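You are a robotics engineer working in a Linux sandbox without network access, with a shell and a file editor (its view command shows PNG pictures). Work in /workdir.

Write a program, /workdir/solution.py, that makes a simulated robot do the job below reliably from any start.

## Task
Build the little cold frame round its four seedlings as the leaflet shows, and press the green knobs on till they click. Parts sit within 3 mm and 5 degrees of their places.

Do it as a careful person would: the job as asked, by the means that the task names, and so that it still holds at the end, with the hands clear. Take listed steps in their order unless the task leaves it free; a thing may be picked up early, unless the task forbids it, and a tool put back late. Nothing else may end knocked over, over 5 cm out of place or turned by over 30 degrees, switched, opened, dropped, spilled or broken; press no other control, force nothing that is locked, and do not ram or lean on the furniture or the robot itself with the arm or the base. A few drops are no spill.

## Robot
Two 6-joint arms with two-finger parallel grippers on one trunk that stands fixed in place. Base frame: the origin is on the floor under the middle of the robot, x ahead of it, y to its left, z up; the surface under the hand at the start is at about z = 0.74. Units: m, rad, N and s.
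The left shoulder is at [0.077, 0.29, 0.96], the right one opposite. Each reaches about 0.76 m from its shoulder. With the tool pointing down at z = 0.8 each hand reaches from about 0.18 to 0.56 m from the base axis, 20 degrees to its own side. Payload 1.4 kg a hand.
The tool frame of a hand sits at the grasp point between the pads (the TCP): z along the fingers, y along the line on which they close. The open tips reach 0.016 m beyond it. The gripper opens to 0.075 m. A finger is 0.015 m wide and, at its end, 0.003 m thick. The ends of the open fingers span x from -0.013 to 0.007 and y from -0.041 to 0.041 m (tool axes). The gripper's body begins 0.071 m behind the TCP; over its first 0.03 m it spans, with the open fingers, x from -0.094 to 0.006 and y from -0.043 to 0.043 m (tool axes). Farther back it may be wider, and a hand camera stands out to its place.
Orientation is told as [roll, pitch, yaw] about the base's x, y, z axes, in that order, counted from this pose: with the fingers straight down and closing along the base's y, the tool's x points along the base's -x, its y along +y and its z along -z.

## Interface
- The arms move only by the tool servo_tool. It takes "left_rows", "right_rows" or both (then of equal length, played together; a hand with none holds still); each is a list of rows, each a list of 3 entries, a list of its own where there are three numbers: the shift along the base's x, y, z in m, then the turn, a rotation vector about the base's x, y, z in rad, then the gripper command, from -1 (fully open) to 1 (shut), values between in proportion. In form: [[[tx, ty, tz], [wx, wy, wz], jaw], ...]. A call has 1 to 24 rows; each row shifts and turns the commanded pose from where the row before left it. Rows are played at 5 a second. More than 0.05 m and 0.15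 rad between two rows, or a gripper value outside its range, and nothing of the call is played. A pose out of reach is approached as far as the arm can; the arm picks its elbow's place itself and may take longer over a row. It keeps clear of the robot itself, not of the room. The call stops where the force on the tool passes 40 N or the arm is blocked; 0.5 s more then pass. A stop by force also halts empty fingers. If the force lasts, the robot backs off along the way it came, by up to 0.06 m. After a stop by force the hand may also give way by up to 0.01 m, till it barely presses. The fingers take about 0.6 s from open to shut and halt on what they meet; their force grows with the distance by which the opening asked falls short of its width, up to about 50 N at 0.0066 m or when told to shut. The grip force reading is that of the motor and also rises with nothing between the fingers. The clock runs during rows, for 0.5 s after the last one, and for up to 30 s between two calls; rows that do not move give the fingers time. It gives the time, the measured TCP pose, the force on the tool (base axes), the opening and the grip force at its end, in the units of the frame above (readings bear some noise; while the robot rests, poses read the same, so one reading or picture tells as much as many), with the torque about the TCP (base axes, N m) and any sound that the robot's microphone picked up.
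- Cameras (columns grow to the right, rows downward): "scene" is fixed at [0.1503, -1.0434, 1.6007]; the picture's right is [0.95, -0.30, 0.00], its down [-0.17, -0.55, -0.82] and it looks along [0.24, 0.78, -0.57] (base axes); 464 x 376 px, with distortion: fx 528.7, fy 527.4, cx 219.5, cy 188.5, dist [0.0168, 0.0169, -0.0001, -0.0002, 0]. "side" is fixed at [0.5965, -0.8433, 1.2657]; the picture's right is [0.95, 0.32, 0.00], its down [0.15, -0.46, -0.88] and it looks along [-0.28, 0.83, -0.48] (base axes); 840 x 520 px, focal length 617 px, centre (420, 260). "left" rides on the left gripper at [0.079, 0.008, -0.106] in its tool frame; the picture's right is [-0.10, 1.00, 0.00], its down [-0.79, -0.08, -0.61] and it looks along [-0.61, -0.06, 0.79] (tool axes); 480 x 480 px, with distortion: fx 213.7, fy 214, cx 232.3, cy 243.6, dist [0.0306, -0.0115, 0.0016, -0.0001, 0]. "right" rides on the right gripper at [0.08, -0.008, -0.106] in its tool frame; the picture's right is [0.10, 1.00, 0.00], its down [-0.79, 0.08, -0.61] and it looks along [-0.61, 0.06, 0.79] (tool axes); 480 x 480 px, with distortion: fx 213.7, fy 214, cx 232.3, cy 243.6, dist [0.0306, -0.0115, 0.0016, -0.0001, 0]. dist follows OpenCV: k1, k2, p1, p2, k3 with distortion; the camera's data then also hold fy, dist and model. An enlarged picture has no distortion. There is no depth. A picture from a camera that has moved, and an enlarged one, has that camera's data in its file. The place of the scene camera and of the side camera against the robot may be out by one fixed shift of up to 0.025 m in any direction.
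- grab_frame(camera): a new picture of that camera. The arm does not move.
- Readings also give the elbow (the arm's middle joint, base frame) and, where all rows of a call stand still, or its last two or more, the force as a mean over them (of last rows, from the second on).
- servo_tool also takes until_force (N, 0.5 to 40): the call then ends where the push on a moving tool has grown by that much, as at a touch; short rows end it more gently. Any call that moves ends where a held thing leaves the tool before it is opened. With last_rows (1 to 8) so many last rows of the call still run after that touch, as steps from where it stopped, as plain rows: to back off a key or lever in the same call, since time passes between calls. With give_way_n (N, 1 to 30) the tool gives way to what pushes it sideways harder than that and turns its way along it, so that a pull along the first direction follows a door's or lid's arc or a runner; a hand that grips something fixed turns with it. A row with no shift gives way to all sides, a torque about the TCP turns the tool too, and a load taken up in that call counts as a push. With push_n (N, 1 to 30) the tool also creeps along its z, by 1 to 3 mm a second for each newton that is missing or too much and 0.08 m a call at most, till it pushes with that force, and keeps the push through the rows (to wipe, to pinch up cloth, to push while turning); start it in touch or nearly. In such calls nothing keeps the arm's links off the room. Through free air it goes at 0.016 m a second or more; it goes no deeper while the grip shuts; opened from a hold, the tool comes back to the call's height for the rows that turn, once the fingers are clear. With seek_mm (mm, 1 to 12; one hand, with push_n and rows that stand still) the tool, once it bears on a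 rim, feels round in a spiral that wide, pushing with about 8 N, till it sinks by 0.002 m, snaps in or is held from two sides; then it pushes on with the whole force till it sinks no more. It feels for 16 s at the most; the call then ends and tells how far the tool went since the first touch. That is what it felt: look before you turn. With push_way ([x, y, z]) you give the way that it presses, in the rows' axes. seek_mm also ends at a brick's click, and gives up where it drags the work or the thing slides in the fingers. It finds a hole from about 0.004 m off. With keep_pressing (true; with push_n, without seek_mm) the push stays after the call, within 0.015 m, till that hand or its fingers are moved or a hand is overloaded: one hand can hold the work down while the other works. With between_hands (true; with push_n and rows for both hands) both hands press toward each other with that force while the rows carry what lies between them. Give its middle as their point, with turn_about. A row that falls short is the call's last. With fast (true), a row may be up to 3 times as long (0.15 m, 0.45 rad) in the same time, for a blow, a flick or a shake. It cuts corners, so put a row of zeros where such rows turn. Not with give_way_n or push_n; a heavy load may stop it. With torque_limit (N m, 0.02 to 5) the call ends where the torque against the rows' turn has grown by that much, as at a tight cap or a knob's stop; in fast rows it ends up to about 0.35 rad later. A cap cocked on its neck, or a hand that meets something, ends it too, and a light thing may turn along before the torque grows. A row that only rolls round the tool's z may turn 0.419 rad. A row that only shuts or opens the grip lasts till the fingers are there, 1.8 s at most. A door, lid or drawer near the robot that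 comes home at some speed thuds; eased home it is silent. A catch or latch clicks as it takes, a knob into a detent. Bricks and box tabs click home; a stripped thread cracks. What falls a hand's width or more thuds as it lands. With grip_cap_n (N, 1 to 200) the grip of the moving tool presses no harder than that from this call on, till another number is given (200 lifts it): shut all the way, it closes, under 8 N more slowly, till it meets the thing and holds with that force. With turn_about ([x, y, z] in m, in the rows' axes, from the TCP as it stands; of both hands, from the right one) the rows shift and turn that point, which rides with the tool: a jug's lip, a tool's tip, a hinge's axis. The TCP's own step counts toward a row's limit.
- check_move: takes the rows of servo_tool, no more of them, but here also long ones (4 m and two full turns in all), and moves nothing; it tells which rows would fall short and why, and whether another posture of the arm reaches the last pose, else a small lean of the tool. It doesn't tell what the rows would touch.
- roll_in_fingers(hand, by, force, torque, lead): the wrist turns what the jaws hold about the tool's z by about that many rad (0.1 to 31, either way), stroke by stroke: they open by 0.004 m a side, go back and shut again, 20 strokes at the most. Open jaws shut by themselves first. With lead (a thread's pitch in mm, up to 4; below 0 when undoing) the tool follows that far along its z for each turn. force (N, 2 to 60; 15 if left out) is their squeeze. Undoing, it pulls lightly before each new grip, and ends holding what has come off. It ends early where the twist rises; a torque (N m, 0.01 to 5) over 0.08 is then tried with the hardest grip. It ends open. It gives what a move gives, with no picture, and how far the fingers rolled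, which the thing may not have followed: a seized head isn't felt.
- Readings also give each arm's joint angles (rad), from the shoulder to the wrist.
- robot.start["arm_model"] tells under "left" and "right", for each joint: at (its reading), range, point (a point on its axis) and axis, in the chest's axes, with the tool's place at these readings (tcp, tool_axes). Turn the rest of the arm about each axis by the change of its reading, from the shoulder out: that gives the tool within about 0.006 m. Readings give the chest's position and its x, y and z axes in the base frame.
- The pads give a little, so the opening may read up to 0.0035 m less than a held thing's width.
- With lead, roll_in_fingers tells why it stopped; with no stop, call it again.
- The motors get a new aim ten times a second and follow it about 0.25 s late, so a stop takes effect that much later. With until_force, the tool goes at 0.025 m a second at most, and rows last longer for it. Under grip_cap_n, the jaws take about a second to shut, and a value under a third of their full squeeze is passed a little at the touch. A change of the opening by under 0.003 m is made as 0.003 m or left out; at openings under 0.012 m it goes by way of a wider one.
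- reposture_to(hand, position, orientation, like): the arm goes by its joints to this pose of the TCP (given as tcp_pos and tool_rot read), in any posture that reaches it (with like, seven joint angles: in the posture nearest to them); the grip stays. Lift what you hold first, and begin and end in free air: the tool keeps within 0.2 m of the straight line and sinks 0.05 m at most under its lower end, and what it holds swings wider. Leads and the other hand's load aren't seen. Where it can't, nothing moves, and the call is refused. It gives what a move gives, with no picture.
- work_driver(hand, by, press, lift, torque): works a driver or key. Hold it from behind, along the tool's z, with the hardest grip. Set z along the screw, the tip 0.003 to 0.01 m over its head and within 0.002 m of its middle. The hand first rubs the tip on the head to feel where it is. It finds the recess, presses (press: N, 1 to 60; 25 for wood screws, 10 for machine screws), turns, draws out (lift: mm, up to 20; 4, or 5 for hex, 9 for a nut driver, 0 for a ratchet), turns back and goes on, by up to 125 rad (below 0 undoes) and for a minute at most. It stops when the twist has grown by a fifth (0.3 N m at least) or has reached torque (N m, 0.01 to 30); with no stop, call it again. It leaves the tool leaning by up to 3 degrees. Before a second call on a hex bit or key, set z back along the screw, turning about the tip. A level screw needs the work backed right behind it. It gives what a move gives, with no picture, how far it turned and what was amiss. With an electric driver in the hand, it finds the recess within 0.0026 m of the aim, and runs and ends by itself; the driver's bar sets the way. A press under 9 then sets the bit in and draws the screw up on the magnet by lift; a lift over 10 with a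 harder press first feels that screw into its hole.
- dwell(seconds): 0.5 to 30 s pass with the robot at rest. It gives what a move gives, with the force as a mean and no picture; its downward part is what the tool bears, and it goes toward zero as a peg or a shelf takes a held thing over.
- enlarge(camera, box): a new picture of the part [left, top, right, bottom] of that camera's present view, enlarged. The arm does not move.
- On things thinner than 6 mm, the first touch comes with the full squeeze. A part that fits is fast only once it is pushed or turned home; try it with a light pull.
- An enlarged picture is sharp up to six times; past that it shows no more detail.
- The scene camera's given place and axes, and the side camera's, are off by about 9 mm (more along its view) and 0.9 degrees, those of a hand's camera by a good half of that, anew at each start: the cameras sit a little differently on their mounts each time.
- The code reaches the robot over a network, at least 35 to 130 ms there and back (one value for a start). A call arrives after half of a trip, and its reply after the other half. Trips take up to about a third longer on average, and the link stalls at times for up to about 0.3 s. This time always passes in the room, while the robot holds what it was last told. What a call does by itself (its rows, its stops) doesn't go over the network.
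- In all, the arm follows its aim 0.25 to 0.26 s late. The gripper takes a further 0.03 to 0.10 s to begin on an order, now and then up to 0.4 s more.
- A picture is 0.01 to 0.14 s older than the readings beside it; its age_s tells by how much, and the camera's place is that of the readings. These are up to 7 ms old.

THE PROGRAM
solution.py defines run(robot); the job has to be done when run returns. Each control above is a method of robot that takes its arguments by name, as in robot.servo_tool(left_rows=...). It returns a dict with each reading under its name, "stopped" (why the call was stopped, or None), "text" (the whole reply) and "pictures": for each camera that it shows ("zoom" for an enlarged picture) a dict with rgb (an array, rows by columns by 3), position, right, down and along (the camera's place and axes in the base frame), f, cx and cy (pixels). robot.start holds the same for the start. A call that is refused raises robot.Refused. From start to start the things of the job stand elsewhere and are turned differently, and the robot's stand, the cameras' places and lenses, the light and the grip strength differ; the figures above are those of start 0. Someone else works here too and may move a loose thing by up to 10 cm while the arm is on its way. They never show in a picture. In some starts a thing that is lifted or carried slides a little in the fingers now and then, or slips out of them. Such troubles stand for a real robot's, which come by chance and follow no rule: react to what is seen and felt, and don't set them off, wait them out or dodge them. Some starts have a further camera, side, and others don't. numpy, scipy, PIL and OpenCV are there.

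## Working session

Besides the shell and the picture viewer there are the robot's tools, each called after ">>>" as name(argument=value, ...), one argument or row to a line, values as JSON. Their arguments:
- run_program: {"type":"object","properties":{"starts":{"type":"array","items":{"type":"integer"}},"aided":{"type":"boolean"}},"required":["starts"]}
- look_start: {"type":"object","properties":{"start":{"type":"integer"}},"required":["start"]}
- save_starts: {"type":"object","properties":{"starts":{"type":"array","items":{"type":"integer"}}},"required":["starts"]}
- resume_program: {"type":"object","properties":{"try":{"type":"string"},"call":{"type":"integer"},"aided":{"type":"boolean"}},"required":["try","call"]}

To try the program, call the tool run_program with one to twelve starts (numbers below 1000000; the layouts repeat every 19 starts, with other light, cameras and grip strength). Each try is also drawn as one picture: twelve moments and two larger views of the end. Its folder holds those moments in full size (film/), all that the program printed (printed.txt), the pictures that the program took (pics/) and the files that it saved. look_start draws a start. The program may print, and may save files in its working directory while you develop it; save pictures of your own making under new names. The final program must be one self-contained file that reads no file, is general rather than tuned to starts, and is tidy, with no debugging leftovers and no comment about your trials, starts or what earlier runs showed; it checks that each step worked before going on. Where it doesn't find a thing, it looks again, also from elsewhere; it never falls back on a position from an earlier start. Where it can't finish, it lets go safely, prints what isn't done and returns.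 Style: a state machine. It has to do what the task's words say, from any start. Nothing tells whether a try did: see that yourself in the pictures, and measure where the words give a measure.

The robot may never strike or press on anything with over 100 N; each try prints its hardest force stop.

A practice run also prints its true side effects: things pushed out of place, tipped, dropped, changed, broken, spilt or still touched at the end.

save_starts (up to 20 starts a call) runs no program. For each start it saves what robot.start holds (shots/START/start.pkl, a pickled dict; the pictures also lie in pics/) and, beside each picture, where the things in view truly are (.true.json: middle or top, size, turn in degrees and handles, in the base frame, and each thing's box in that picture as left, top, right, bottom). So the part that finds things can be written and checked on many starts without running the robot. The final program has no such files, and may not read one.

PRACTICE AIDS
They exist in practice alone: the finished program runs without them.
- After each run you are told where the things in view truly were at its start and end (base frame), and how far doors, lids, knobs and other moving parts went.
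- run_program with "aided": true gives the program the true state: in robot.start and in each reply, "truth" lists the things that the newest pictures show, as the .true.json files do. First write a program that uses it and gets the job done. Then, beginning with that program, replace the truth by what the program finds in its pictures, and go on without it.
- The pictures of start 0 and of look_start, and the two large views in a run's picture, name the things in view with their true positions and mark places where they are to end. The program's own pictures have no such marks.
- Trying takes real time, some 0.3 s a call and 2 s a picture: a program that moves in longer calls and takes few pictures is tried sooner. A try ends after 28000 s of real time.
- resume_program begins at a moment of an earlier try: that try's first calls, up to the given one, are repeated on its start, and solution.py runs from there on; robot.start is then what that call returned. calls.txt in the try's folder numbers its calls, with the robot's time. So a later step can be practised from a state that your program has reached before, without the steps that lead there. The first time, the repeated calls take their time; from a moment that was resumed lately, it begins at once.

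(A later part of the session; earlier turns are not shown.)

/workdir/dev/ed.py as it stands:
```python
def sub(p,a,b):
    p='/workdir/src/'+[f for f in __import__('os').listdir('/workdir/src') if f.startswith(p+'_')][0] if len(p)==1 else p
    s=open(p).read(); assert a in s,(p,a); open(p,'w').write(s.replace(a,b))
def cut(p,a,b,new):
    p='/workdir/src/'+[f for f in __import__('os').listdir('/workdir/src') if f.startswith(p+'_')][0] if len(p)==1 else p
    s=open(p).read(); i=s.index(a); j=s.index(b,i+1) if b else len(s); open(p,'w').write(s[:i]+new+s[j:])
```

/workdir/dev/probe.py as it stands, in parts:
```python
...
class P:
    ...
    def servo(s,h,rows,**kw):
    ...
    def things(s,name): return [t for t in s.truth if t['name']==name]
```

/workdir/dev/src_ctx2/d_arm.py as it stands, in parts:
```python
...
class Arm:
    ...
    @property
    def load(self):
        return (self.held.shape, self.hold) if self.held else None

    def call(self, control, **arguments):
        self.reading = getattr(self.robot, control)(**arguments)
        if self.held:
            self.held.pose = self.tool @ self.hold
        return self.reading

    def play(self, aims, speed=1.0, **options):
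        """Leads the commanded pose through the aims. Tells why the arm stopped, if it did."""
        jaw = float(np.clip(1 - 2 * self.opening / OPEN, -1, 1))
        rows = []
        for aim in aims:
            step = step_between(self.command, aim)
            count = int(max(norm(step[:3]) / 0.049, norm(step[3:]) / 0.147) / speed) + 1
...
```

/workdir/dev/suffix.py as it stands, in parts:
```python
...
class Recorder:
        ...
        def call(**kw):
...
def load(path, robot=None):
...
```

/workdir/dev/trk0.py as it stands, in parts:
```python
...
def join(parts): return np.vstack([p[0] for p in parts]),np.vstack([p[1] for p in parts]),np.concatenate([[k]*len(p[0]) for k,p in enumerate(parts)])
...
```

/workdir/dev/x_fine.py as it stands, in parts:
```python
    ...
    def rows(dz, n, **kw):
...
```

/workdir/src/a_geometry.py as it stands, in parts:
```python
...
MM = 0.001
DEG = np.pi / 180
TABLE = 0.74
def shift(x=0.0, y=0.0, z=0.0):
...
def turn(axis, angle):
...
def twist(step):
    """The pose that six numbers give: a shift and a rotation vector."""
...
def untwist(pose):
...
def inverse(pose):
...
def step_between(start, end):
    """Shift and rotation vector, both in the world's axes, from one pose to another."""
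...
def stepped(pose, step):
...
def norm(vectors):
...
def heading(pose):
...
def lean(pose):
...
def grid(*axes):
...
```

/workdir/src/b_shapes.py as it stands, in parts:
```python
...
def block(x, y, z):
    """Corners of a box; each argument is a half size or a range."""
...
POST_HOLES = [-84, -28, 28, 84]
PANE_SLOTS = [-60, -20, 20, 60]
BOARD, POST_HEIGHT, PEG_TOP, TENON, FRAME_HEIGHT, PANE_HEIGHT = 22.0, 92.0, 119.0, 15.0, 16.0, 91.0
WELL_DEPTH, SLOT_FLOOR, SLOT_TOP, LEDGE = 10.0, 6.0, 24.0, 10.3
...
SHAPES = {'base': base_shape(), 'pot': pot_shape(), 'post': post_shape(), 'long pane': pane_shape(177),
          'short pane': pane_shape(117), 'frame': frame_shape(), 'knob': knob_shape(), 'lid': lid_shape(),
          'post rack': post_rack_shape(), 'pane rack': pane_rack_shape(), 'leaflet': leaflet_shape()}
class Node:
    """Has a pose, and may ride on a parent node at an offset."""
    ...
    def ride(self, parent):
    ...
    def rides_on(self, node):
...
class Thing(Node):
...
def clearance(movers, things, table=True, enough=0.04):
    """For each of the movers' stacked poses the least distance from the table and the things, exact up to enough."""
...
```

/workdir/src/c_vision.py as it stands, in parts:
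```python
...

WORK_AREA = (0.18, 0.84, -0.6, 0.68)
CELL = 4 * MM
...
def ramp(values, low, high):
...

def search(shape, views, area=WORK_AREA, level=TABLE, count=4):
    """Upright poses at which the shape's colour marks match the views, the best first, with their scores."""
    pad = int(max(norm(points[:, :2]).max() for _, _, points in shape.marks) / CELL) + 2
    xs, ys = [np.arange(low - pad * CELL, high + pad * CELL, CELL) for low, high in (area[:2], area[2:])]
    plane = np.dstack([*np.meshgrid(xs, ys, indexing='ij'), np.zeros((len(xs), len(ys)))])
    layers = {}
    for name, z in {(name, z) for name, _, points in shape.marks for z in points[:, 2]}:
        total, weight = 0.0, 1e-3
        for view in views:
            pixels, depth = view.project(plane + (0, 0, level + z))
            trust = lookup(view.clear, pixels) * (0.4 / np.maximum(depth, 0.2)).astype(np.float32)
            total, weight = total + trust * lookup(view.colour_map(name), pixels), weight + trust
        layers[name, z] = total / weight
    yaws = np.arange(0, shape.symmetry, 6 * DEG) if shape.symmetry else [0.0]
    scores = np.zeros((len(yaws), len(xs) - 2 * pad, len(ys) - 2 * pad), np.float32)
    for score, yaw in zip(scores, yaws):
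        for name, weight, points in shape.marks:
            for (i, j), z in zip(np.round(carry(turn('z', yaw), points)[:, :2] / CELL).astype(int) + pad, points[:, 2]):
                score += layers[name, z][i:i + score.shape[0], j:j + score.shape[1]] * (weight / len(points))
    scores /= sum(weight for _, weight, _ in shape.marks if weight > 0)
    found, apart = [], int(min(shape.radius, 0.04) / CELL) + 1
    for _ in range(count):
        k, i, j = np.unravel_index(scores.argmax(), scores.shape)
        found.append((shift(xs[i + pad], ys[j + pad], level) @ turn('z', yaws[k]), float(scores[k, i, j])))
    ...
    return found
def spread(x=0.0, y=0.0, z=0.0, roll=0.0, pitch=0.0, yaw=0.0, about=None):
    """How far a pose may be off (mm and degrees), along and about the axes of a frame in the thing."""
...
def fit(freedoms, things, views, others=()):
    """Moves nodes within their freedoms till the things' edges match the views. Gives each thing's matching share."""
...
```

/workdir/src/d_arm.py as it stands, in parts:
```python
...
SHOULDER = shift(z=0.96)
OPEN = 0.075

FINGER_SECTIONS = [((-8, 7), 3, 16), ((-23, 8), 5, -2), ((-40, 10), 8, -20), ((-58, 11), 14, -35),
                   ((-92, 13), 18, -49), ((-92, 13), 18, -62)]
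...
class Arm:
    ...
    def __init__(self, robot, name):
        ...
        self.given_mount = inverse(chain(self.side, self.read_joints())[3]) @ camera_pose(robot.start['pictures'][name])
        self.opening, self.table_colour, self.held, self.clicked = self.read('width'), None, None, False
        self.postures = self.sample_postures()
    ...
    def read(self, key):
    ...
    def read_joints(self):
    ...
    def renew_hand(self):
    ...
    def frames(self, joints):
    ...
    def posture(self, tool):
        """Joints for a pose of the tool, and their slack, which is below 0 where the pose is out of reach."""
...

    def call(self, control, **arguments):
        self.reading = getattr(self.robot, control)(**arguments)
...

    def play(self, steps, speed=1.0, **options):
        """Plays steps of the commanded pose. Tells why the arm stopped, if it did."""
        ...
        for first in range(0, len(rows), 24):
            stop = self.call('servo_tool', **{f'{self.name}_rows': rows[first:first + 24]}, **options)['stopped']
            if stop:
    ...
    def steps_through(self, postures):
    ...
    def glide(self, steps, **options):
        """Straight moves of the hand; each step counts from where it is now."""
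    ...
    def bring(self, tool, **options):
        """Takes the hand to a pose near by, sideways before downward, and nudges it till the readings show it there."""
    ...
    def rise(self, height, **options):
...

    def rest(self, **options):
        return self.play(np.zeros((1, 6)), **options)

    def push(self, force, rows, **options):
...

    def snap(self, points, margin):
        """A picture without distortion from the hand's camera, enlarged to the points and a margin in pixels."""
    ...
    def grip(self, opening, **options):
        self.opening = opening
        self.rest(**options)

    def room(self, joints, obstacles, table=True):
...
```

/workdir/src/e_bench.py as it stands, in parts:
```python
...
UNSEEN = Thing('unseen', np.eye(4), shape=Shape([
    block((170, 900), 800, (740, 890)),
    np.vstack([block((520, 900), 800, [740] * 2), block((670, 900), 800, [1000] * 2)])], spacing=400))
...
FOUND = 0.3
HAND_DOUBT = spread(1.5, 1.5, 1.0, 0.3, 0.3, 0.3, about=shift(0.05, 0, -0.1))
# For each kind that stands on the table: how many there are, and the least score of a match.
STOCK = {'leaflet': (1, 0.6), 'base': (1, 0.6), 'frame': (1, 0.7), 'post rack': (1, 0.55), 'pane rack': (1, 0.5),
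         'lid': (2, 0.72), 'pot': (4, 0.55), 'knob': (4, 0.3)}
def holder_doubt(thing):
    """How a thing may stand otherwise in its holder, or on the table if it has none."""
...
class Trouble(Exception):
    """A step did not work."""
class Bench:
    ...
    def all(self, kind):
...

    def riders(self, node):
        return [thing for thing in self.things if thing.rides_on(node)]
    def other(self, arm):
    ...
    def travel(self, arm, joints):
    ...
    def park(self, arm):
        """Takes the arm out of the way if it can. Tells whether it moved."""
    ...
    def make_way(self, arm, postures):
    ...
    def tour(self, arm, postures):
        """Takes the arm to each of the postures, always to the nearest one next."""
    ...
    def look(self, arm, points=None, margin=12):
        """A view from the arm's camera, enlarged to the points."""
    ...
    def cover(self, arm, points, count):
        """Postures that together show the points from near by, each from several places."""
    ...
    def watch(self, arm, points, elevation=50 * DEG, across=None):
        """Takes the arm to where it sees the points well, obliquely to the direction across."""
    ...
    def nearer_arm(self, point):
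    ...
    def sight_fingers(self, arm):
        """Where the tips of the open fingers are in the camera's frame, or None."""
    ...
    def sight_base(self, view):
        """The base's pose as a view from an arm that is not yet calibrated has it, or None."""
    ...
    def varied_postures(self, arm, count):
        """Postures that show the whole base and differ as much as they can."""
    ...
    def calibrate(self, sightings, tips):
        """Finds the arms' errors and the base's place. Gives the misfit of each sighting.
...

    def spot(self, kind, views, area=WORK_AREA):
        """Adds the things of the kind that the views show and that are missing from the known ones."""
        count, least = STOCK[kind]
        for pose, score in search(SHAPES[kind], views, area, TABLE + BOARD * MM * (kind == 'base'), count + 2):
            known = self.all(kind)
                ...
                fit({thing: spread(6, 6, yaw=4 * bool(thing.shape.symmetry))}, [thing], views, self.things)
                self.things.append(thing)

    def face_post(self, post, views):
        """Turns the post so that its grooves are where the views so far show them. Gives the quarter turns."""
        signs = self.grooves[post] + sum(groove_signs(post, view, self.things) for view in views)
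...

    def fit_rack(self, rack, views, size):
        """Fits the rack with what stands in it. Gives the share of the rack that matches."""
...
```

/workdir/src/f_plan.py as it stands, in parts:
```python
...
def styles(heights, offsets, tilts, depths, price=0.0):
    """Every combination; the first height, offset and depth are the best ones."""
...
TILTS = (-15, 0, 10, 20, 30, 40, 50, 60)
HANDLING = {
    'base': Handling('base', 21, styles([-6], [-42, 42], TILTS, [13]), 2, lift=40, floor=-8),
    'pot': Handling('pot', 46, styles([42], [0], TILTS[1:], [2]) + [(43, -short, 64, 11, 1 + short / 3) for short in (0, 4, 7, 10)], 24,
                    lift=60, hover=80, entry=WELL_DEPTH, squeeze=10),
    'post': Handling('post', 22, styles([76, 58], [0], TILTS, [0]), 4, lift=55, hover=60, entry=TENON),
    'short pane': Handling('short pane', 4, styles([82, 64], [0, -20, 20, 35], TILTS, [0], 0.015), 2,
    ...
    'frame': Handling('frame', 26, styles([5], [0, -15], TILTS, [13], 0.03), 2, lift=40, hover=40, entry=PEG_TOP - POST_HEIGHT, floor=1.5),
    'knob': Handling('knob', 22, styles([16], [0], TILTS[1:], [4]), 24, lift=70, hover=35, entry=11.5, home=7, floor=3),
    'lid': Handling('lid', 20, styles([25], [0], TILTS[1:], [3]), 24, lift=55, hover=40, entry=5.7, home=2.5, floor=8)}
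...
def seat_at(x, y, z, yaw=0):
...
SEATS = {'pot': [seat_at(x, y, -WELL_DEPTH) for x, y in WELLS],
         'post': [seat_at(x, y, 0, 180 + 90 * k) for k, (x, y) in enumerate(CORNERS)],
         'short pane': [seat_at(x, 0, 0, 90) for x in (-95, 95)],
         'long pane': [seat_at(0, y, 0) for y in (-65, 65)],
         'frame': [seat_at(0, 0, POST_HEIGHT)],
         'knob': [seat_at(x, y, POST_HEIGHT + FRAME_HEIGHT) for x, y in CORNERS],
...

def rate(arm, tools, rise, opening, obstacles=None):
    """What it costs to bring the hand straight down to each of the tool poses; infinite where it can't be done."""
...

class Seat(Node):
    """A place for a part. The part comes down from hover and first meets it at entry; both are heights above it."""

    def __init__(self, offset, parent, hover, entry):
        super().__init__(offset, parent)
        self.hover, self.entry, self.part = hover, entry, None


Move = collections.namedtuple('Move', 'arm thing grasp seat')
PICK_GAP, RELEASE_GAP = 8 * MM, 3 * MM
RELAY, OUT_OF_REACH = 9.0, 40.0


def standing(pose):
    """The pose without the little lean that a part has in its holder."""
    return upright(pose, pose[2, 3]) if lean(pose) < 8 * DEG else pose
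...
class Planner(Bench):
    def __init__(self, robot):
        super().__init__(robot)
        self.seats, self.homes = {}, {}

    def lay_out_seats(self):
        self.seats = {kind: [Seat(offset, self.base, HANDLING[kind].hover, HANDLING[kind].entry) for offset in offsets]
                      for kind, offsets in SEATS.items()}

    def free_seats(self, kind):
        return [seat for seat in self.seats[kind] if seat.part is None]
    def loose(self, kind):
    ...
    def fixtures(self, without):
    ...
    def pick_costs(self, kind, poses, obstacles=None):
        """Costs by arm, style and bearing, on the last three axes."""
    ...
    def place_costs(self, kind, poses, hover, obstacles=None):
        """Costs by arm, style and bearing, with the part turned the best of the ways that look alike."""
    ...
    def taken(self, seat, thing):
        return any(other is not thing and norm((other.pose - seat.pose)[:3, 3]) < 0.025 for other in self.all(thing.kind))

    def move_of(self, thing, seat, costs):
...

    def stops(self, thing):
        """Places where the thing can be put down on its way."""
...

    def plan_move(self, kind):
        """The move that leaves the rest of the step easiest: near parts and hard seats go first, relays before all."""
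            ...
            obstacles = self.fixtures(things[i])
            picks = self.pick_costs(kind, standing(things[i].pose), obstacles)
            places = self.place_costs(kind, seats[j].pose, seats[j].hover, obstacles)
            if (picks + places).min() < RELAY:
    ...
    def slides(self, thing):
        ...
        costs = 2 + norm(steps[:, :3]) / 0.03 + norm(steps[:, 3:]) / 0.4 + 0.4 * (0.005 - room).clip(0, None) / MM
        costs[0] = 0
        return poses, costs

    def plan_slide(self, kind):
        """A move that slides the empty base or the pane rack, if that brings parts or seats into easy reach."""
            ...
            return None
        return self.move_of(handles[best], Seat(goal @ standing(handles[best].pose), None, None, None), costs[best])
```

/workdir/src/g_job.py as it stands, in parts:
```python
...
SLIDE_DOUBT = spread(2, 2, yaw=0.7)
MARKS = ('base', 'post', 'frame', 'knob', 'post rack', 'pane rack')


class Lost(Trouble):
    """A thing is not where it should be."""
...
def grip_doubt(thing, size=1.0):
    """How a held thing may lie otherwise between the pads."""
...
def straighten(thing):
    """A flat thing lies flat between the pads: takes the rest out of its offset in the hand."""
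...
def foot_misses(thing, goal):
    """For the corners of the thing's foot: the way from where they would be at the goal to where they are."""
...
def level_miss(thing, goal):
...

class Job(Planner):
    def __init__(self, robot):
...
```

View /workdir/view/a.png

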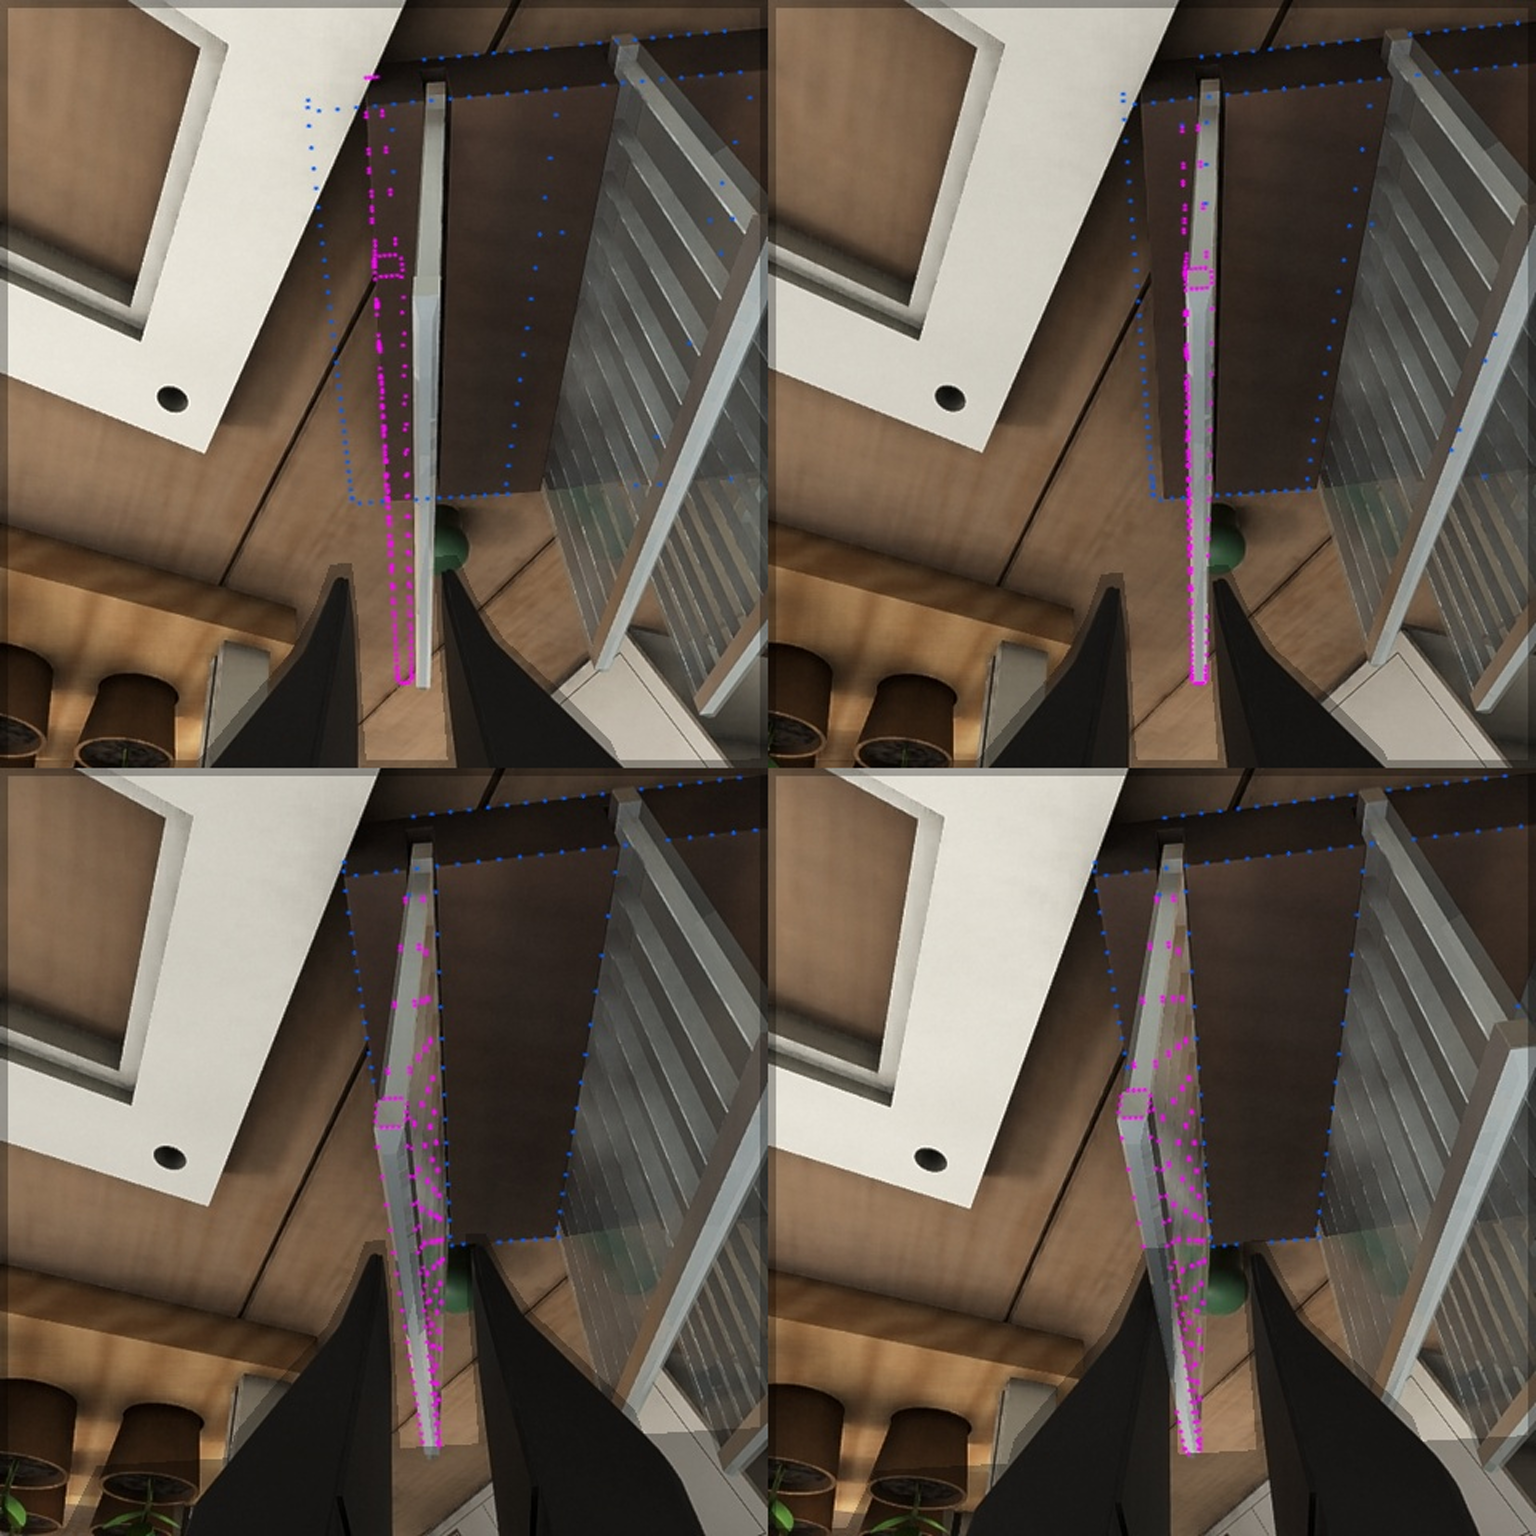

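```bash
cd /workdir/dev; cp -r ../src ../src_017; cat > e2.py <<'E'
from ed import *
# ---- arm
sub('d',"OPEN = 0.075\n","OPEN = 0.075\nSTIFFNESS = np.array([300, 330, 400, 23, 23, 15])\n")
sub('d',"self.opening, self.table_colour, self.held, self.clicked = self.read('width'), None, None, False","self.opening, self.table_colour, self.held, self.heard = self.read('width'), None, None, ''")
cut('d',"    def call(self","    def play(",'''    def servo(self, rows, **options):
        try:
            self.reading = self.robot.servo_tool(**{f'{self.name}_rows': rows}, **options)
        except self.robot.Refused as refusal:
            return str(refusal)
        self.heard += str(self.reading.get('heard') or '')
        self.renew_hand()
        return self.reading['stopped']

''')
sub('d',"stop = self.call('servo_tool', **{f'{self.name}_rows': rows[first:first + 24]}, **options)['stopped']","stop = self.servo(rows[first:first + 24], **options)")
cut('d',"    def rest(self","    def snap(",'''    def load(self):
        return self.read('wrist_force')[2]

    def bear(self, force, anchor):
        """Presses straight down with about this force and keeps the hand over the anchor pose.

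        Each joint is led by as much as it will give; else the soft wrist would swerve and drag the work along.
        """
        tool = self.frames(self.joints)[3]
        lifts = (self.frames(self.joints + 1e-4 * np.eye(6))[3][:, 2, 3] - tool[2, 3]) / 1e-4
        lead = np.clip(self.load() - force, -6, 12) * lifts / STIFFNESS
        over = stepped(tool, step_between(tool, anchor) * (0.6, 0.6, 0, 0.6, 0.6, 0.6))
        return self.play([*self.steps_through([self.posture(over)[0] + lead]), *np.zeros((2, 6))], 0.15)

''')
sub('d',"        self.rest(**options)\n","        self.play(np.zeros((1, 6)), **options)\n")
# ---- bench
cut('e',"    def fit_rack(","",'''    def find_again(self, holder, views):
        """Moves the base or a rack to where the views show it."""
        known, trials = holder.offset, []
        for pose in [known] + [pose for pose, _ in search(holder.shape, views, level=known[2, 3], count=3)]:
            holder.offset = pose @ turn('z', np.pi * (pose[:2, 0] @ known[:2, 0] < 0))
            share = fit({holder: spread(6, 6, yaw=4)}, [holder], views, self.things)[0]
            trials.append((share + 0.1 * (pose is known), holder.offset))
        holder.offset = max(trials, key=lambda trial: trial[0])[1]

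    def fill_rack(self, rack):
        if rack.kind == 'post rack':
            self.things += [Thing('post', shift(0, y * MM, BOARD * MM), rack) for y in POST_HOLES]
        else:
            self.things += [Thing('long pane' if y > 0 else 'short pane', shift(0, y * MM, SLOT_FLOOR * MM), rack) for y in PANE_SLOTS]

    def check_rack(self, rack):
        """Measures a rack and its parts from near by, from further places where a view leaves doubts."""
        parts = [thing for thing in self.riders(rack) if thing is not rack]
        posts = [part for part in parts if part.kind == 'post']
        points = np.vstack([part.corners() for part in parts + [rack]])
        arm = self.nearer_arm(points.mean(0))
        for elevation in (60, 80, 45):
            self.watch(arm, points[::max(1, len(points) // 30)], elevation * DEG)
            views = [self.look(arm, points, 30)]
            for size in (2.0, 0.5):
                shares = list(fit({rack: size * spread(4, 4, 0.5, yaw=2)}, [rack], views, self.things))
            shares += [fit({part: holder_doubt(part)}, [part], views, self.things)[0] for part in parts]
            for post in posts:
                self.face_post(post, views)
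            if min(shares) > FOUND and all(map(self.faces_known, posts)):
                return
''')
sub('e',"""                self.things.append(thing)
""","""                self.things.append(thing)
                if 'rack' in kind:
                    self.fill_rack(thing)
""")
sub('e',"def spot(self, kind, views, area=WORK_AREA):","def spot(self, kind, views):")
sub('e',"search(SHAPES[kind], views, area, TABLE + BOARD * MM * (kind == 'base'), count + 2)","search(SHAPES[kind], views, count=count + 2)")
sub('e',"'base': (1, 0.6), ","")
sub('c',"def search(shape, views, area=WORK_AREA, level=TABLE, count=4):","def search(shape, views, level=TABLE, count=4):")
sub('c',"for low, high in (area[:2], area[2:])]","for low, high in WORK_AREA]")
sub('c',"WORK_AREA = (0.18, 0.84, -0.6, 0.68)","WORK_AREA = (0.18, 0.84), (-0.6, 0.68)")
# ---- plan
sub('f',"styles([16], [0], TILTS[1:], [4]), 24, lift=70, hover=35, entry=11.5, home=7, floor=3)","styles([16], [0], TILTS[1:], [6]), 24, lift=70, hover=35, entry=11.5, home=5.5, floor=5)")
cut('f',"def rate(","class Seat",'''def rate(arm, tools, rise, opening, obstacles=None, care=1.0):
    """What it costs to bring the hand straight down to each of the tool poses; infinite where it can't be done."""
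    heights = shift(z=np.array([0, rise / 2, rise + 0.005]))
    joints, slack = arm.posture(heights @ tools[..., None, :, :])
    slack = slack.min(-1)
    reached = slack > 0.03 * care
    costs = np.where(reached, 0.08 / slack.clip(0.01, None), np.inf)
    if obstacles is not None and reached.any():
        parts = arm.parts(joints[reached].reshape(-1, 6), opening)
        fingers, rest = [clearance(group, obstacles).reshape(-1, 3).min(1) for group in (parts[:2], parts[2:3] + parts[4:])]
        tight = ramp(fingers, 8 * MM, 0) + 2 * ramp(rest, 25 * MM, 0)
        costs[reached] += np.where((fingers > (3 * care - 2) * MM) & (rest > 5 * care * MM), tight, np.inf)
    return costs


''')
cut('f',"class Seat","Move = ",'''class Seat(Node):
    """A place for a kind of part, on the table or in a holder.

    The part comes down from hover and first meets the holder at entry; both are heights above the seat.
    """

    def __init__(self, kind, offset, holder):
        super().__init__(offset, holder)
        handling, self.part = HANDLING[kind], None
        self.hover, self.entry = (handling.hover, handling.entry) if holder else (handling.lift, 0.0)
        if holder and holder.kind == 'pane rack':
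            self.entry = (SLOT_TOP - SLOT_FLOOR) * MM


''')
sub('f',"self.seats, self.homes = {}, {}","self.seats, self.homes, self.failures, self.asides = {}, {}, [], collections.Counter()")
cut('f',"        self.seats = {kind: [Seat(","    def free_seats",'''        self.seats = {kind: [Seat(kind, offset, self.base) for offset in offsets] for kind, offsets in SEATS.items()}

''')
cut('f',"    def stops(","    def plan_move",'''    def distrust(self, thing):
        """Costs, by arm and style, of trying again with an arm and a lean of the hand that have failed with the thing."""
        tilts = lean(HANDLING[thing.kind].grasps)
        costs = np.zeros((2, *tilts.shape))
        for move in self.failures:
            costs[self.arms.index(move.arm)] += 1.5 * (move.thing is thing) * (abs(tilts - lean(move.grasp)) < 5 * DEG)
        return costs

    def stops(self, thing):
        """Places where the thing can be put down on its way."""
        holes = [(seat.offset, self.base) for seat in self.free_seats(thing.kind)]
        if thing.kind == 'post':
            holes += [(seat_at(0, y, BOARD), rack) for rack in self.all('post rack') for y in POST_HOLES]
            holes = [(offset @ turn('z', k * 90 * DEG), holder) for offset, holder in holes for k in range(4)]
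        elif 'pane' in thing.kind:
            holes += [(seat_at(0, y, SLOT_FLOOR), rack) for rack in self.all('pane rack') for y in PANE_SLOTS]
        else:
            x, y, yaw = grid(np.arange(0.27, 0.6, 0.03), np.arange(-0.36, 0.45, 0.03), (0, np.pi / 2)[:1 + bool(thing.shape.symmetry)]).T
            poses = shift(x, y, TABLE) @ turn('z', yaw)
            holes = [(pose, None) for pose in poses[clearance([Thing(thing.kind, poses)], self.fixtures(thing), table=False) > 0.03]]
        stops = [Seat(thing.kind, offset, holder) for offset, holder in holes]
        return [stop for stop in stops if not self.taken(stop, thing)]

    def plan_relay(self, thing, picks, places, coming=()):
        """A move to a stop from which the thing gets to a seat, also once the coming things stand in the way."""
        stops = self.stops(thing)
        if not stops:
            return None
        poses, hover = np.array([stop.pose for stop in stops]), stops[0].hover

        def legs(chosen, obstacles):
            first = picks + self.place_costs(thing.kind, poses[chosen], hover, obstacles)
            second = self.pick_costs(thing.kind, poses[chosen], obstacles and [*obstacles, *coming]) + places
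            return first, first.min((1, 2, 3)) + second.min((1, 2, 3))

        likely = np.argsort(legs(slice(None), None)[1])[:16]
        first, totals = legs(likely, self.fixtures(thing))
        best = totals.argmin()
        return self.move_of(thing, stops[likely[best]], first[best]) if np.isfinite(totals[best]) else None

    def plan_clearing(self, kind):
        """A move that sets aside a knob or a lid that the walls would shut off."""
        walls = [Thing(step, seat.pose) for step in ('post', 'short pane', 'long pane', 'frame') for seat in self.seats[step]]
        for thing in self.loose('knob') + self.loose('lid') if kind in ('pot', 'post') else []:
            obstacles, seats = self.fixtures(thing), self.seats[thing.kind]
            picks = self.pick_costs(thing.kind, thing.pose, obstacles) + self.distrust(thing)
            if self.asides[thing] < 2 and self.pick_costs(thing.kind, thing.pose, obstacles + walls).min() > picks.min() + 1.2:
                places = self.place_costs(thing.kind, np.array([seat.pose for seat in seats]), seats[0].hover)
                move = self.plan_relay(thing, picks, places.clip(None, RELAY).mean(0), walls)
                if move:
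                    self.asides[thing] += 1
                    return move
        return None

    def plan_press(self, seat):
        """A move that takes hold of a knob on its peg."""
        costs = self.pick_costs('knob', standing(seat.part.pose), self.fixtures(seat.part))
        if not np.isfinite(costs.min()):
            raise Trouble('no grasp reaches the loose knob')
        return self.move_of(seat.part, seat, costs)

''')
sub('f',"""        return any(other is not thing and norm((other.pose - seat.pose)[:3, 3]) < 0.025 for other in self.all(thing.kind))""",
"""        return any(other is not thing and other.kind in SEATS and norm((other.pose - seat.pose)[:3, 3]) < 0.025 for other in self.things)""")
sub('f',"picks = self.pick_costs(kind, standing(things[i].pose), obstacles)\n","picks = self.pick_costs(kind, standing(things[i].pose), obstacles) + self.distrust(things[i])\n")
sub('f',"        costs[0] = 0\n","        costs += (0, 3, np.inf)[min(self.asides[thing], 2)]\n        costs[0] = 0\n")
sub('f',"Seat(goal @ standing(handles[best].pose), None, None, None)","Node(goal @ standing(handles[best].pose))")
E
python e2.py; cat > /tmp/g_tail.py <<'E'
class Job(Planner):
    def __init__(self, robot):
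        super().__init__(robot)
        self.move, self.origin, self.goal, self.anchor = None, None, None, None
        self.troubles, self.surveys, self.surveyed, self.unpressed = [], 0, False, []

    def run(self):
        state = self.wake
        while state:
            try:
                state = state()
            except Trouble as trouble:
                self.troubles.append(trouble)
                state = self.recover if len(self.troubles) <= SETBACKS else self.give_up

    # Before the building.

    def wake(self):
        """Calibrates each arm by looking at the base from many postures."""
        for arm in self.arms:
            self.park(arm)
        sightings, tips, misfits, self.base = [], {}, np.zeros(0), None
        for arm in self.arms:
            self.find_base(arm)
            for count, _ in enumerate(self.tour(arm, self.varied_postures(arm, 7 + len(self.troubles)))):
                if arm not in tips and (seen := self.sight_fingers(arm)) is not None:
                    tips[arm] = seen
                view = self.look(arm, self.base.corners(), 25)
                pose = self.sight_base(view)
                if pose is not None:
                    pose = pose @ turn('z', np.pi * (pose[:2, 0] @ self.base.pose[:2, 0] < 0))
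                    sightings.append((arm, arm.read_joints(), inverse(view.pose) @ pose))
                if sightings and (count == 1 or count >= 6):
                    misfits = self.calibrate(sightings, tips)
            self.park(arm)
        if len(tips) < 2 or (misfits < 6).sum() < 0.8 * max(14, len(misfits)):
            raise Trouble('the arms are not calibrated')
        self.things.append(self.base)
        self.lay_out_seats()
        return self.survey

    def half_table(self, arm):
        return grid(np.arange(0.24, 0.8, 0.04), np.arange(-0.1, 0.6, 0.04) * -arm.side, [TABLE])

    def find_base(self, arm):
        middle = grid(np.arange(0.3, 0.6, 0.04), np.arange(-0.15, 0.3, 0.04), [TABLE])
        for _ in self.tour(arm, self.cover(arm, middle, 3 + len(self.troubles))):
            pose = self.sight_base(self.look(arm))
            if pose is not None:
                self.base = self.base or Thing('base', upright(pose, TABLE + BOARD * MM))
                return
        raise Trouble('the base is not to be seen')

    def survey(self):
        """Finds whatever is not known yet, and the holders anew. Each survey looks from more places than the last."""
        self.surveys += 1
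        views = []
        for arm in self.arms:
            arm.opening = 0.0
            views += [self.look(arm) for _ in self.tour(arm, self.cover(arm, self.half_table(arm), min(3 + self.surveys, 7)))]
            self.park(arm)
        self.things = [thing for thing in self.things if thing is not UNSEEN]
        for holder in [self.base] + self.racks():
            self.find_again(holder, views)
        for kind, (count, _) in STOCK.items():
            if len(self.all(kind)) < count:
                self.spot(kind, views)
        missing = [kind for kind, (count, _) in STOCK.items() if len(self.all(kind)) < count]
        if missing:
            raise Trouble(f'a {missing[0]} is not to be seen')
        for rack in self.racks():
            if len(self.riders(rack)) > 1:
                self.check_rack(rack)
        self.surveyed = True
        return self.choose

    # One part after another.

    def choose(self):
        self.move = None
        if not self.surveyed:
            return self.survey
        if any('pop' in arm.heard for arm in self.arms):
            self.unpressed = [seat for seat in self.seats['knob'] if seat.part]
        for arm in self.arms:
            arm.heard = ''
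        kind = next((kind for kind in self.seats if self.free_seats(kind)), None)
        if self.unpressed:
            self.move = self.plan_press(self.unpressed[0])
        elif kind:
            self.move = self.plan_slide(kind) or self.plan_clearing(kind) or self.plan_move(kind)
        return self.grasp if self.move else self.inspect

    def reach(self, arm, tool, rise):
        """Takes the hand to a height above the tool pose."""
        postures = arm.posture(shift(z=np.array([0, rise])) @ tool)[0]
        self.make_way(arm, postures)
        self.travel(arm, postures[1])

    def observe(self, arms, thing, freedom, holder, points):
        """Fits the thing, and the holder with what is fixed to it, to new views of the points. Gives the two matching shares."""
        views = [self.look(arm, points, 25) for arm in arms]
        marks = [other for other in self.things if holder and other.rides_on(holder) and other is not thing and other.kind in MARKS]
        freedoms = {holder: SLIDE_DOUBT} if holder else {}
        freedoms.update({arm.hand: HAND_DOUBT for arm in arms if marks or thing is not arm.held})
        before = thing.offset
        shares = fit({**freedoms, thing: freedom}, [thing] + marks, views, self.things)
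        if shares[0] < FOUND:
            thing.offset = before
        elif thing.kind == 'post' and thing.parent is holder and self.face_post(thing, views):
            raise Trouble('the grooves of a post face another way than they seemed to')
        return shares[0], shares[1:].max(initial=0)

    def sight(self, arms, thing, size=1.0):
        """Measures a thing that stands on the table or in its holder. Tells whether it is there."""
        return self.observe(arms, thing, size * holder_doubt(thing), thing.parent, thing.corners())[0] >= FOUND

    def grasp(self):
        arm, thing, grasp, seat = self.move
        handling = HANDLING[thing.kind]
        arm.opening = handling.width + 2 * PICK_GAP
        self.reach(arm, standing(thing.pose) @ grasp, handling.lift)
        eyes = [arm]
        if not self.sight(eyes, thing):
            eyes = [arm, self.other(arm)]
            self.watch(eyes[1], thing.corners(), 40 * DEG)
            if not self.sight(eyes, thing):
                raise Lost(thing)
        for _ in range(3):
            arm.bring(standing(thing.pose) @ grasp, until_force=12)
            self.sight(eyes, thing, 0.4)
            if norm((standing(thing.pose) @ grasp - arm.hand.pose)[:3, 3] * (1, 1, 0.7)) < 1.8 * MM:
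                break
        off = untwist(inverse(arm.hand.pose) @ thing.pose @ grasp)
        arm.grip(0.0, grip_cap_n=handling.squeeze)
        self.check_hold(arm, thing)
        if not isinstance(seat, Seat):
            return self.slide
        if seat in self.unpressed:
            self.anchor = arm.hand.pose
            return self.press
        self.origin = Seat(thing.kind, standing(thing.offset), thing.parent)
        thing.parent, thing.offset = arm.hand, twist(off * (1, 0, 1, 1, 1, 1)) @ inverse(grasp)
        arm.held = thing
        arm.rise(handling.lift)
        return self.carry

    def slide(self):
        arm, handle, _, goal = self.move
        holder, start = handle.parent or handle, standing(handle.pose)
        self.asides[holder] += 1
        moves = stepped(start, np.linspace(0, 1, 9)[1:, None] * step_between(start, goal.pose)) @ inverse(start)
        arm.glide(step_between(arm.hand.pose, moves @ arm.hand.pose))
        holder.offset = moves[-2] @ holder.offset
        arm.grip(HANDLING[handle.kind].width + 2 * PICK_GAP)
        arm.rise(HANDLING[handle.kind].lift)
        if holder is not self.base:
            self.check_rack(holder)
        elif not self.sight([arm], holder, 1.5):
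            raise Lost(holder)
        return self.choose

    def holds(self, arm, thing):
        return abs(arm.read('width') + 1.5 * MM - HANDLING[thing.kind].width) < 3.5 * MM and arm.read('width') > 1.5 * MM

    def check_hold(self, arm, thing):
        if not self.holds(arm, thing):
            raise Lost(thing)

    def carry(self):
        arm, thing, _, seat = self.move
        handling = HANDLING[thing.kind]
        self.check_hold(arm, thing)
        straighten(thing)
        self.observe([arm], thing, grip_doubt(thing), None, thing.corners())
        goals = turn('z', np.array(handling.turns) * 2 * np.pi / handling.grasps.shape[1])
        tools = seat.pose @ goals @ inverse(thing.offset)
        costs = rate(arm, tools, seat.hover, handling.width + 2 * RELEASE_GAP, self.fixtures(thing), care=0.1)
        if not np.isfinite(costs.min()):
            raise Trouble(f'the {thing.kind} can not be brought to its place as it is held')
        self.goal = Node(goals[costs.argmin()], seat)
        self.reach(arm, tools[costs.argmin()], seat.hover)
        if seat.parent:
            self.watch(self.other(arm), self.scene_points(), 35 * DEG, (arm.hand.pose @ arm.mount)[:3, 3] - seat.pose[:3, 3])
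        return self.insert

    def scene_points(self):
        """Corners of a box around the seat and the part that hangs over it."""
        thing, seat = self.move.thing, self.move.seat
        corners = np.vstack(thing.shape.solids)
        half = np.maximum(abs(corners[:, :2]).max(0) + 0.012, 0.055 if thing.kind == 'knob' else 0.04)
        return carry(self.goal.pose, block(*half, (-0.01, seat.entry + min(corners[:, 2].max(), 0.05))))

    def measure(self, size=1.0):
        """Measures the part against its seat, with the cameras of both hands. Gives its matching share."""
        arm, thing, _, seat = self.move
        if arm.held:
            self.check_hold(arm, thing)
            straighten(thing)
        freedom = grip_doubt(thing, size) if arm.held else spread(1, 1, 1, 1, 1, 1 * bool(thing.shape.symmetry))
        points = np.vstack([self.scene_points(), thing.corners()])
        share, holder_share = self.observe(self.arms if seat.parent else [arm], thing, freedom, seat.parent, points)
        if seat.parent and holder_share < FOUND:
            raise Lost(seat.parent)
        return share

    def align(self, offset, tolerance):
        """Brings the held part to an offset from its seat."""
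        arm, thing, _, seat = self.move
        for attempt in range(7):
            goal = offset @ self.goal.pose
            upright = norm((thing.pose - goal)[:3, 2]) < 3 * DEG and abs((thing.pose - goal)[2, 3]) < 2 * MM
            if upright and level_miss(thing, goal) < tolerance * (1 + 0.1 * attempt):
                return
            arm.bring(goal @ inverse(thing.offset), until_force=10)
            self.measure(0.5)

    def height(self):
        """How far the part's foot is above its seat, at the highest."""
        return foot_misses(self.move.thing, self.goal.pose)[:, 2].max()

    def lower(self):
        """Lets the part down, at first only into the mouth of its seat. Tells whether it has gone all the way."""
        arm, thing, _, seat = self.move
        self.anchor = arm.hand.pose
        for level in (max(seat.entry - 7 * MM, -3 * MM), -2 * MM, -2 * MM):
            if self.height() > max(level, 0) + 1 * MM:
                if arm.rise(level - self.height(), until_force=8) or self.height() > max(level, 0) + 4.5 * MM:
                    break
        self.measure(0.7)
        return self.height() < HANDLING[thing.kind].home and level_miss(thing, self.goal.pose) < 4 * MM

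    def insert(self):
        """Tries the seat till the part goes in, each time a little farther from where the cameras have it."""
        arm, thing, _, seat = self.move
        self.measure()
        if 'pane' in thing.kind:
            self.align(shift(z=seat.hover), 1.5 * MM)
        for attempt in range(9):
            aside = 0.3 * MM * max(attempt - 1, 0) * np.array([np.cos(2.4 * attempt), np.sin(2.4 * attempt)])
            self.align(shift(*aside, seat.entry + 3 * MM), 1.0 * MM if seat.parent and thing.kind != 'pot' else 1.4 * MM)
            if self.lower():
                return self.press if seat in self.seats['knob'] else self.release
            arm.rise(seat.entry + 5 * MM - self.height())
            self.measure()
        raise Trouble(f'the {thing.kind} does not go in')

    def press(self):
        """Pushes the knob down, harder and harder, till it clicks. One that has clicked before may stay silent."""
        arm, seat = self.move.arm, self.move.seat
        for force in (6, 11, 16, 20, 24, 27, 30, 33, 35, 35):
            if has_clicked(arm) or arm.bear(force, self.anchor):
                break
        for _ in range(5):
            if arm.load() > 3:
                arm.bear(1, self.anchor)
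        if seat in self.unpressed:
            self.unpressed.remove(seat)
        elif not has_clicked(arm):
            raise Trouble('the knob does not click')
        return self.release

    def release(self):
        arm, thing, _, seat = self.move
        arm.grip(HANDLING[thing.kind].width + 2 * RELEASE_GAP)
        arm.held = None
        thing.ride(seat.parent)
        arm.rise(min(seat.hover, 0.06))
        return self.choose if seat.part is thing else self.verify

    def verify(self):
        arm, thing, _, seat = self.move
        thing.offset = seat.offset @ self.goal.offset
        share = self.measure()
        if share < FOUND:
            self.watch(arm, self.scene_points(), 55 * DEG)
            share = self.measure()
        if share < FOUND:
            raise Lost(thing)
        if seat in self.seats[thing.kind]:
            if not (sits_on(thing, seat) or has_clicked(arm) and thing.kind == 'knob'):
                raise Trouble(f'the {thing.kind} is not in its place')
            seat.part = thing
            for upper in self.seats['knob'] + self.seats['lid'] if thing.kind == 'frame' else []:
                upper.offset, upper.parent = inverse(seat.offset) @ upper.offset, thing
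        return self.choose

    # The end, and setbacks.

    def inspect(self):
        """Looks the finished cold frame over with both hands. A part that is seen out of its place is put in anew."""
        parts = [seat.part for seats in self.seats.values() for seat in seats]
        points = np.vstack([part.corners()[::6] for part in parts])
        for arm in self.arms:
            self.watch(arm, points, 45 * DEG)
        views = [self.look(arm, points, 25) for arm in self.arms]
        fit({self.base: SLIDE_DOUBT, **{arm.hand: HAND_DOUBT for arm in self.arms}}, [self.base] + parts, views, self.things)
        for seat in self.seats['frame'] + self.seats['lid']:
            part = seat.part
            share = fit({part: spread(2, 2, 2, 1, 1, 1)}, [part], views, self.things)[0]
            if share < FOUND or not sits_on(part, seat):
                seat.part = None
                raise Lost(part) if share < FOUND else Trouble(f'the {part.kind} is not in its place')
        return self.finish

    def recover(self):
        """Frees the hand, taking a held part back to where it came from, and has the table surveyed anew."""
        trouble, self.surveyed = self.troubles[-1], False
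        if not self.seats:
            return self.wake
        if self.move:
            arm, thing, _, seat = self.move
            self.failures.append(self.move)
            if arm.held and self.holds(arm, thing):
                arm.rise(np.clip(seat.pose[2, 3] + seat.hover - thing.pose[2, 3], 0, seat.hover))
                self.move, self.origin = self.move._replace(seat=self.origin), seat
                return self.carry
            if arm.held:
                landing = seat if norm((thing.pose - seat.pose)[:2, 3]) < 0.02 else self.origin
                thing.parent, thing.offset, arm.held = landing.parent, landing.offset, None
            self.let_go(arm, thing)
        if isinstance(trouble, Lost) and trouble.thing.kind in ('pot', 'frame', 'knob', 'lid') and trouble.thing in self.loose(trouble.thing.kind):
            self.things.remove(trouble.thing)
        return self.choose

    def let_go(self, arm, thing):
        handling = HANDLING[thing.kind]
        arm.grip(handling.width + 2 * PICK_GAP)
        arm.held = None
        arm.rise(np.clip(0.96 - arm.hand.pose[2, 3], 0, handling.lift))

    def give_up(self):
        """Lowers a held part till it rests, lets go and tells what is left to do."""
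        if self.move:
            arm, thing = self.move[:2]
            if arm.held:
                arm.rise(TABLE - thing.corners()[:, 2].min(), until_force=6)
                thing.ride(None)
            self.let_go(arm, thing)
        left = [f'{len(self.free_seats(kind))} x {kind}' for kind in self.seats if self.free_seats(kind)]
        left += ['a knob that may be loose'] * bool(self.unpressed)
        print(f'Stopped, since {self.troubles[-1]}. Not done: {", ".join(left) if self.seats else "all of it"}.')
        return self.finish

    def finish(self):
        for arm in self.arms:
            self.park(arm)
        return None


def run(robot):
    Job(robot).run()
E
python - <<'E'
from ed import *
cut('g','class Job(Planner)','',open('/tmp/g_tail.py').read())
sub('g','class Job(Planner)','''def sits_on(thing, seat):
    """Whether the thing is in its seat, turned any of the ways that look alike."""
    off, symmetry = inverse(seat.pose) @ thing.pose, thing.shape.symmetry or 1e-6
    turned = (heading(off) + symmetry / 2) % symmetry - symmetry / 2
    return norm(off[:3, 3]) < 3 * MM and np.hypot(lean(off), turned) < 5 * DEG


def has_clicked(arm):
    return 'snap' in arm.heard or 'click' in arm.heard


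class Job(Planner)''')
sub('g',"MARKS = ('base', 'post', 'frame', 'knob', 'post rack', 'pane rack')\n","MARKS = ('base', 'post', 'frame', 'knob', 'post rack', 'pane rack')\nSETBACKS = 10\n")
sub('e',"    def riders(","    def racks(self):\n        return self.all('post rack') + self.all('pane rack')\n\n    def riders(")
sub('g',"            upright = norm(","            poised = norm("); sub('g',"if upright and level","if poised and level")
E
grep -n "rest\b\|\.call(\|clicked" ../src/*.py suffix.py | cut -c1-160; grep -h "fill_rack" ../runs/017_start*/trace.txt | grep -o "\[0\.[0-9]*" | tr -d '[' | sort -n | head -12 | tr '\n' ' '
```

```text
../src/c_vision.py:162:    """Draws each of the trial steps toward the nearest edges. Gives the best one, and how well each sample lies on an edge."""
../src/d_arm.py:200:        """Straight moves of the joints from posture to posture, with a short rest between them."""
../src/e_bench.py:75:        """Takes the arm to each of the postures, always to the nearest one next."""
../src/f_plan.py:74:        fingers, rest = [clearance(group, obstacles).reshape(-1, 3).min(1) for group in (parts[:2], parts[2:3] + parts[4:])]
../src/f_plan.py:75:        tight = ramp(fingers, 8 * MM, 0) + 2 * ramp(rest, 25 * MM, 0)
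../src/f_plan.py:76:        costs[reached] += np.where((fingers > (3 * care - 2) * MM) & (rest > 5 * care * MM), tight, np.inf)
../src/f_plan.py:219:        """The move that leaves the rest of the step easiest: near parts and hard seats go first, relays before all."""
../src/f_plan.py:227:                rest = np.delete(np.delete(later, i, 0), j, 1)
../src/f_plan.py:228:                total = 0.7 * later[i, j] + (cheapest_pairing(rest) if rest.size else 0)
../src/g_job.py:31:    """A flat thing lies flat between the pads: takes the rest out of its offset in the hand."""
../src/g_job.py:57:def has_clicked(arm):
../src/g_job.py:309:        """Pushes the knob down, harder and harder, till it clicks. One that has clicked before may stay silent."""
../src/g_job.py:312:            if has_clicked(arm) or arm.bear(force, self.anchor):
../src/g_job.py:319:        elif not has_clicked(arm):
../src/g_job.py:341:            if not (sits_on(thing, seat) or has_clicked(arm) and thing.kind == 'knob'):
suffix.py:27:                if opts or reply['stopped'] or odd or DEV.get('all') or sys._getframe(3).f_code.co_name == 'rest':
0.51 0.53 0.56 0.59 0.6 0.62 0.62 0.67 0.67 0.68 0.7 0.7 
```

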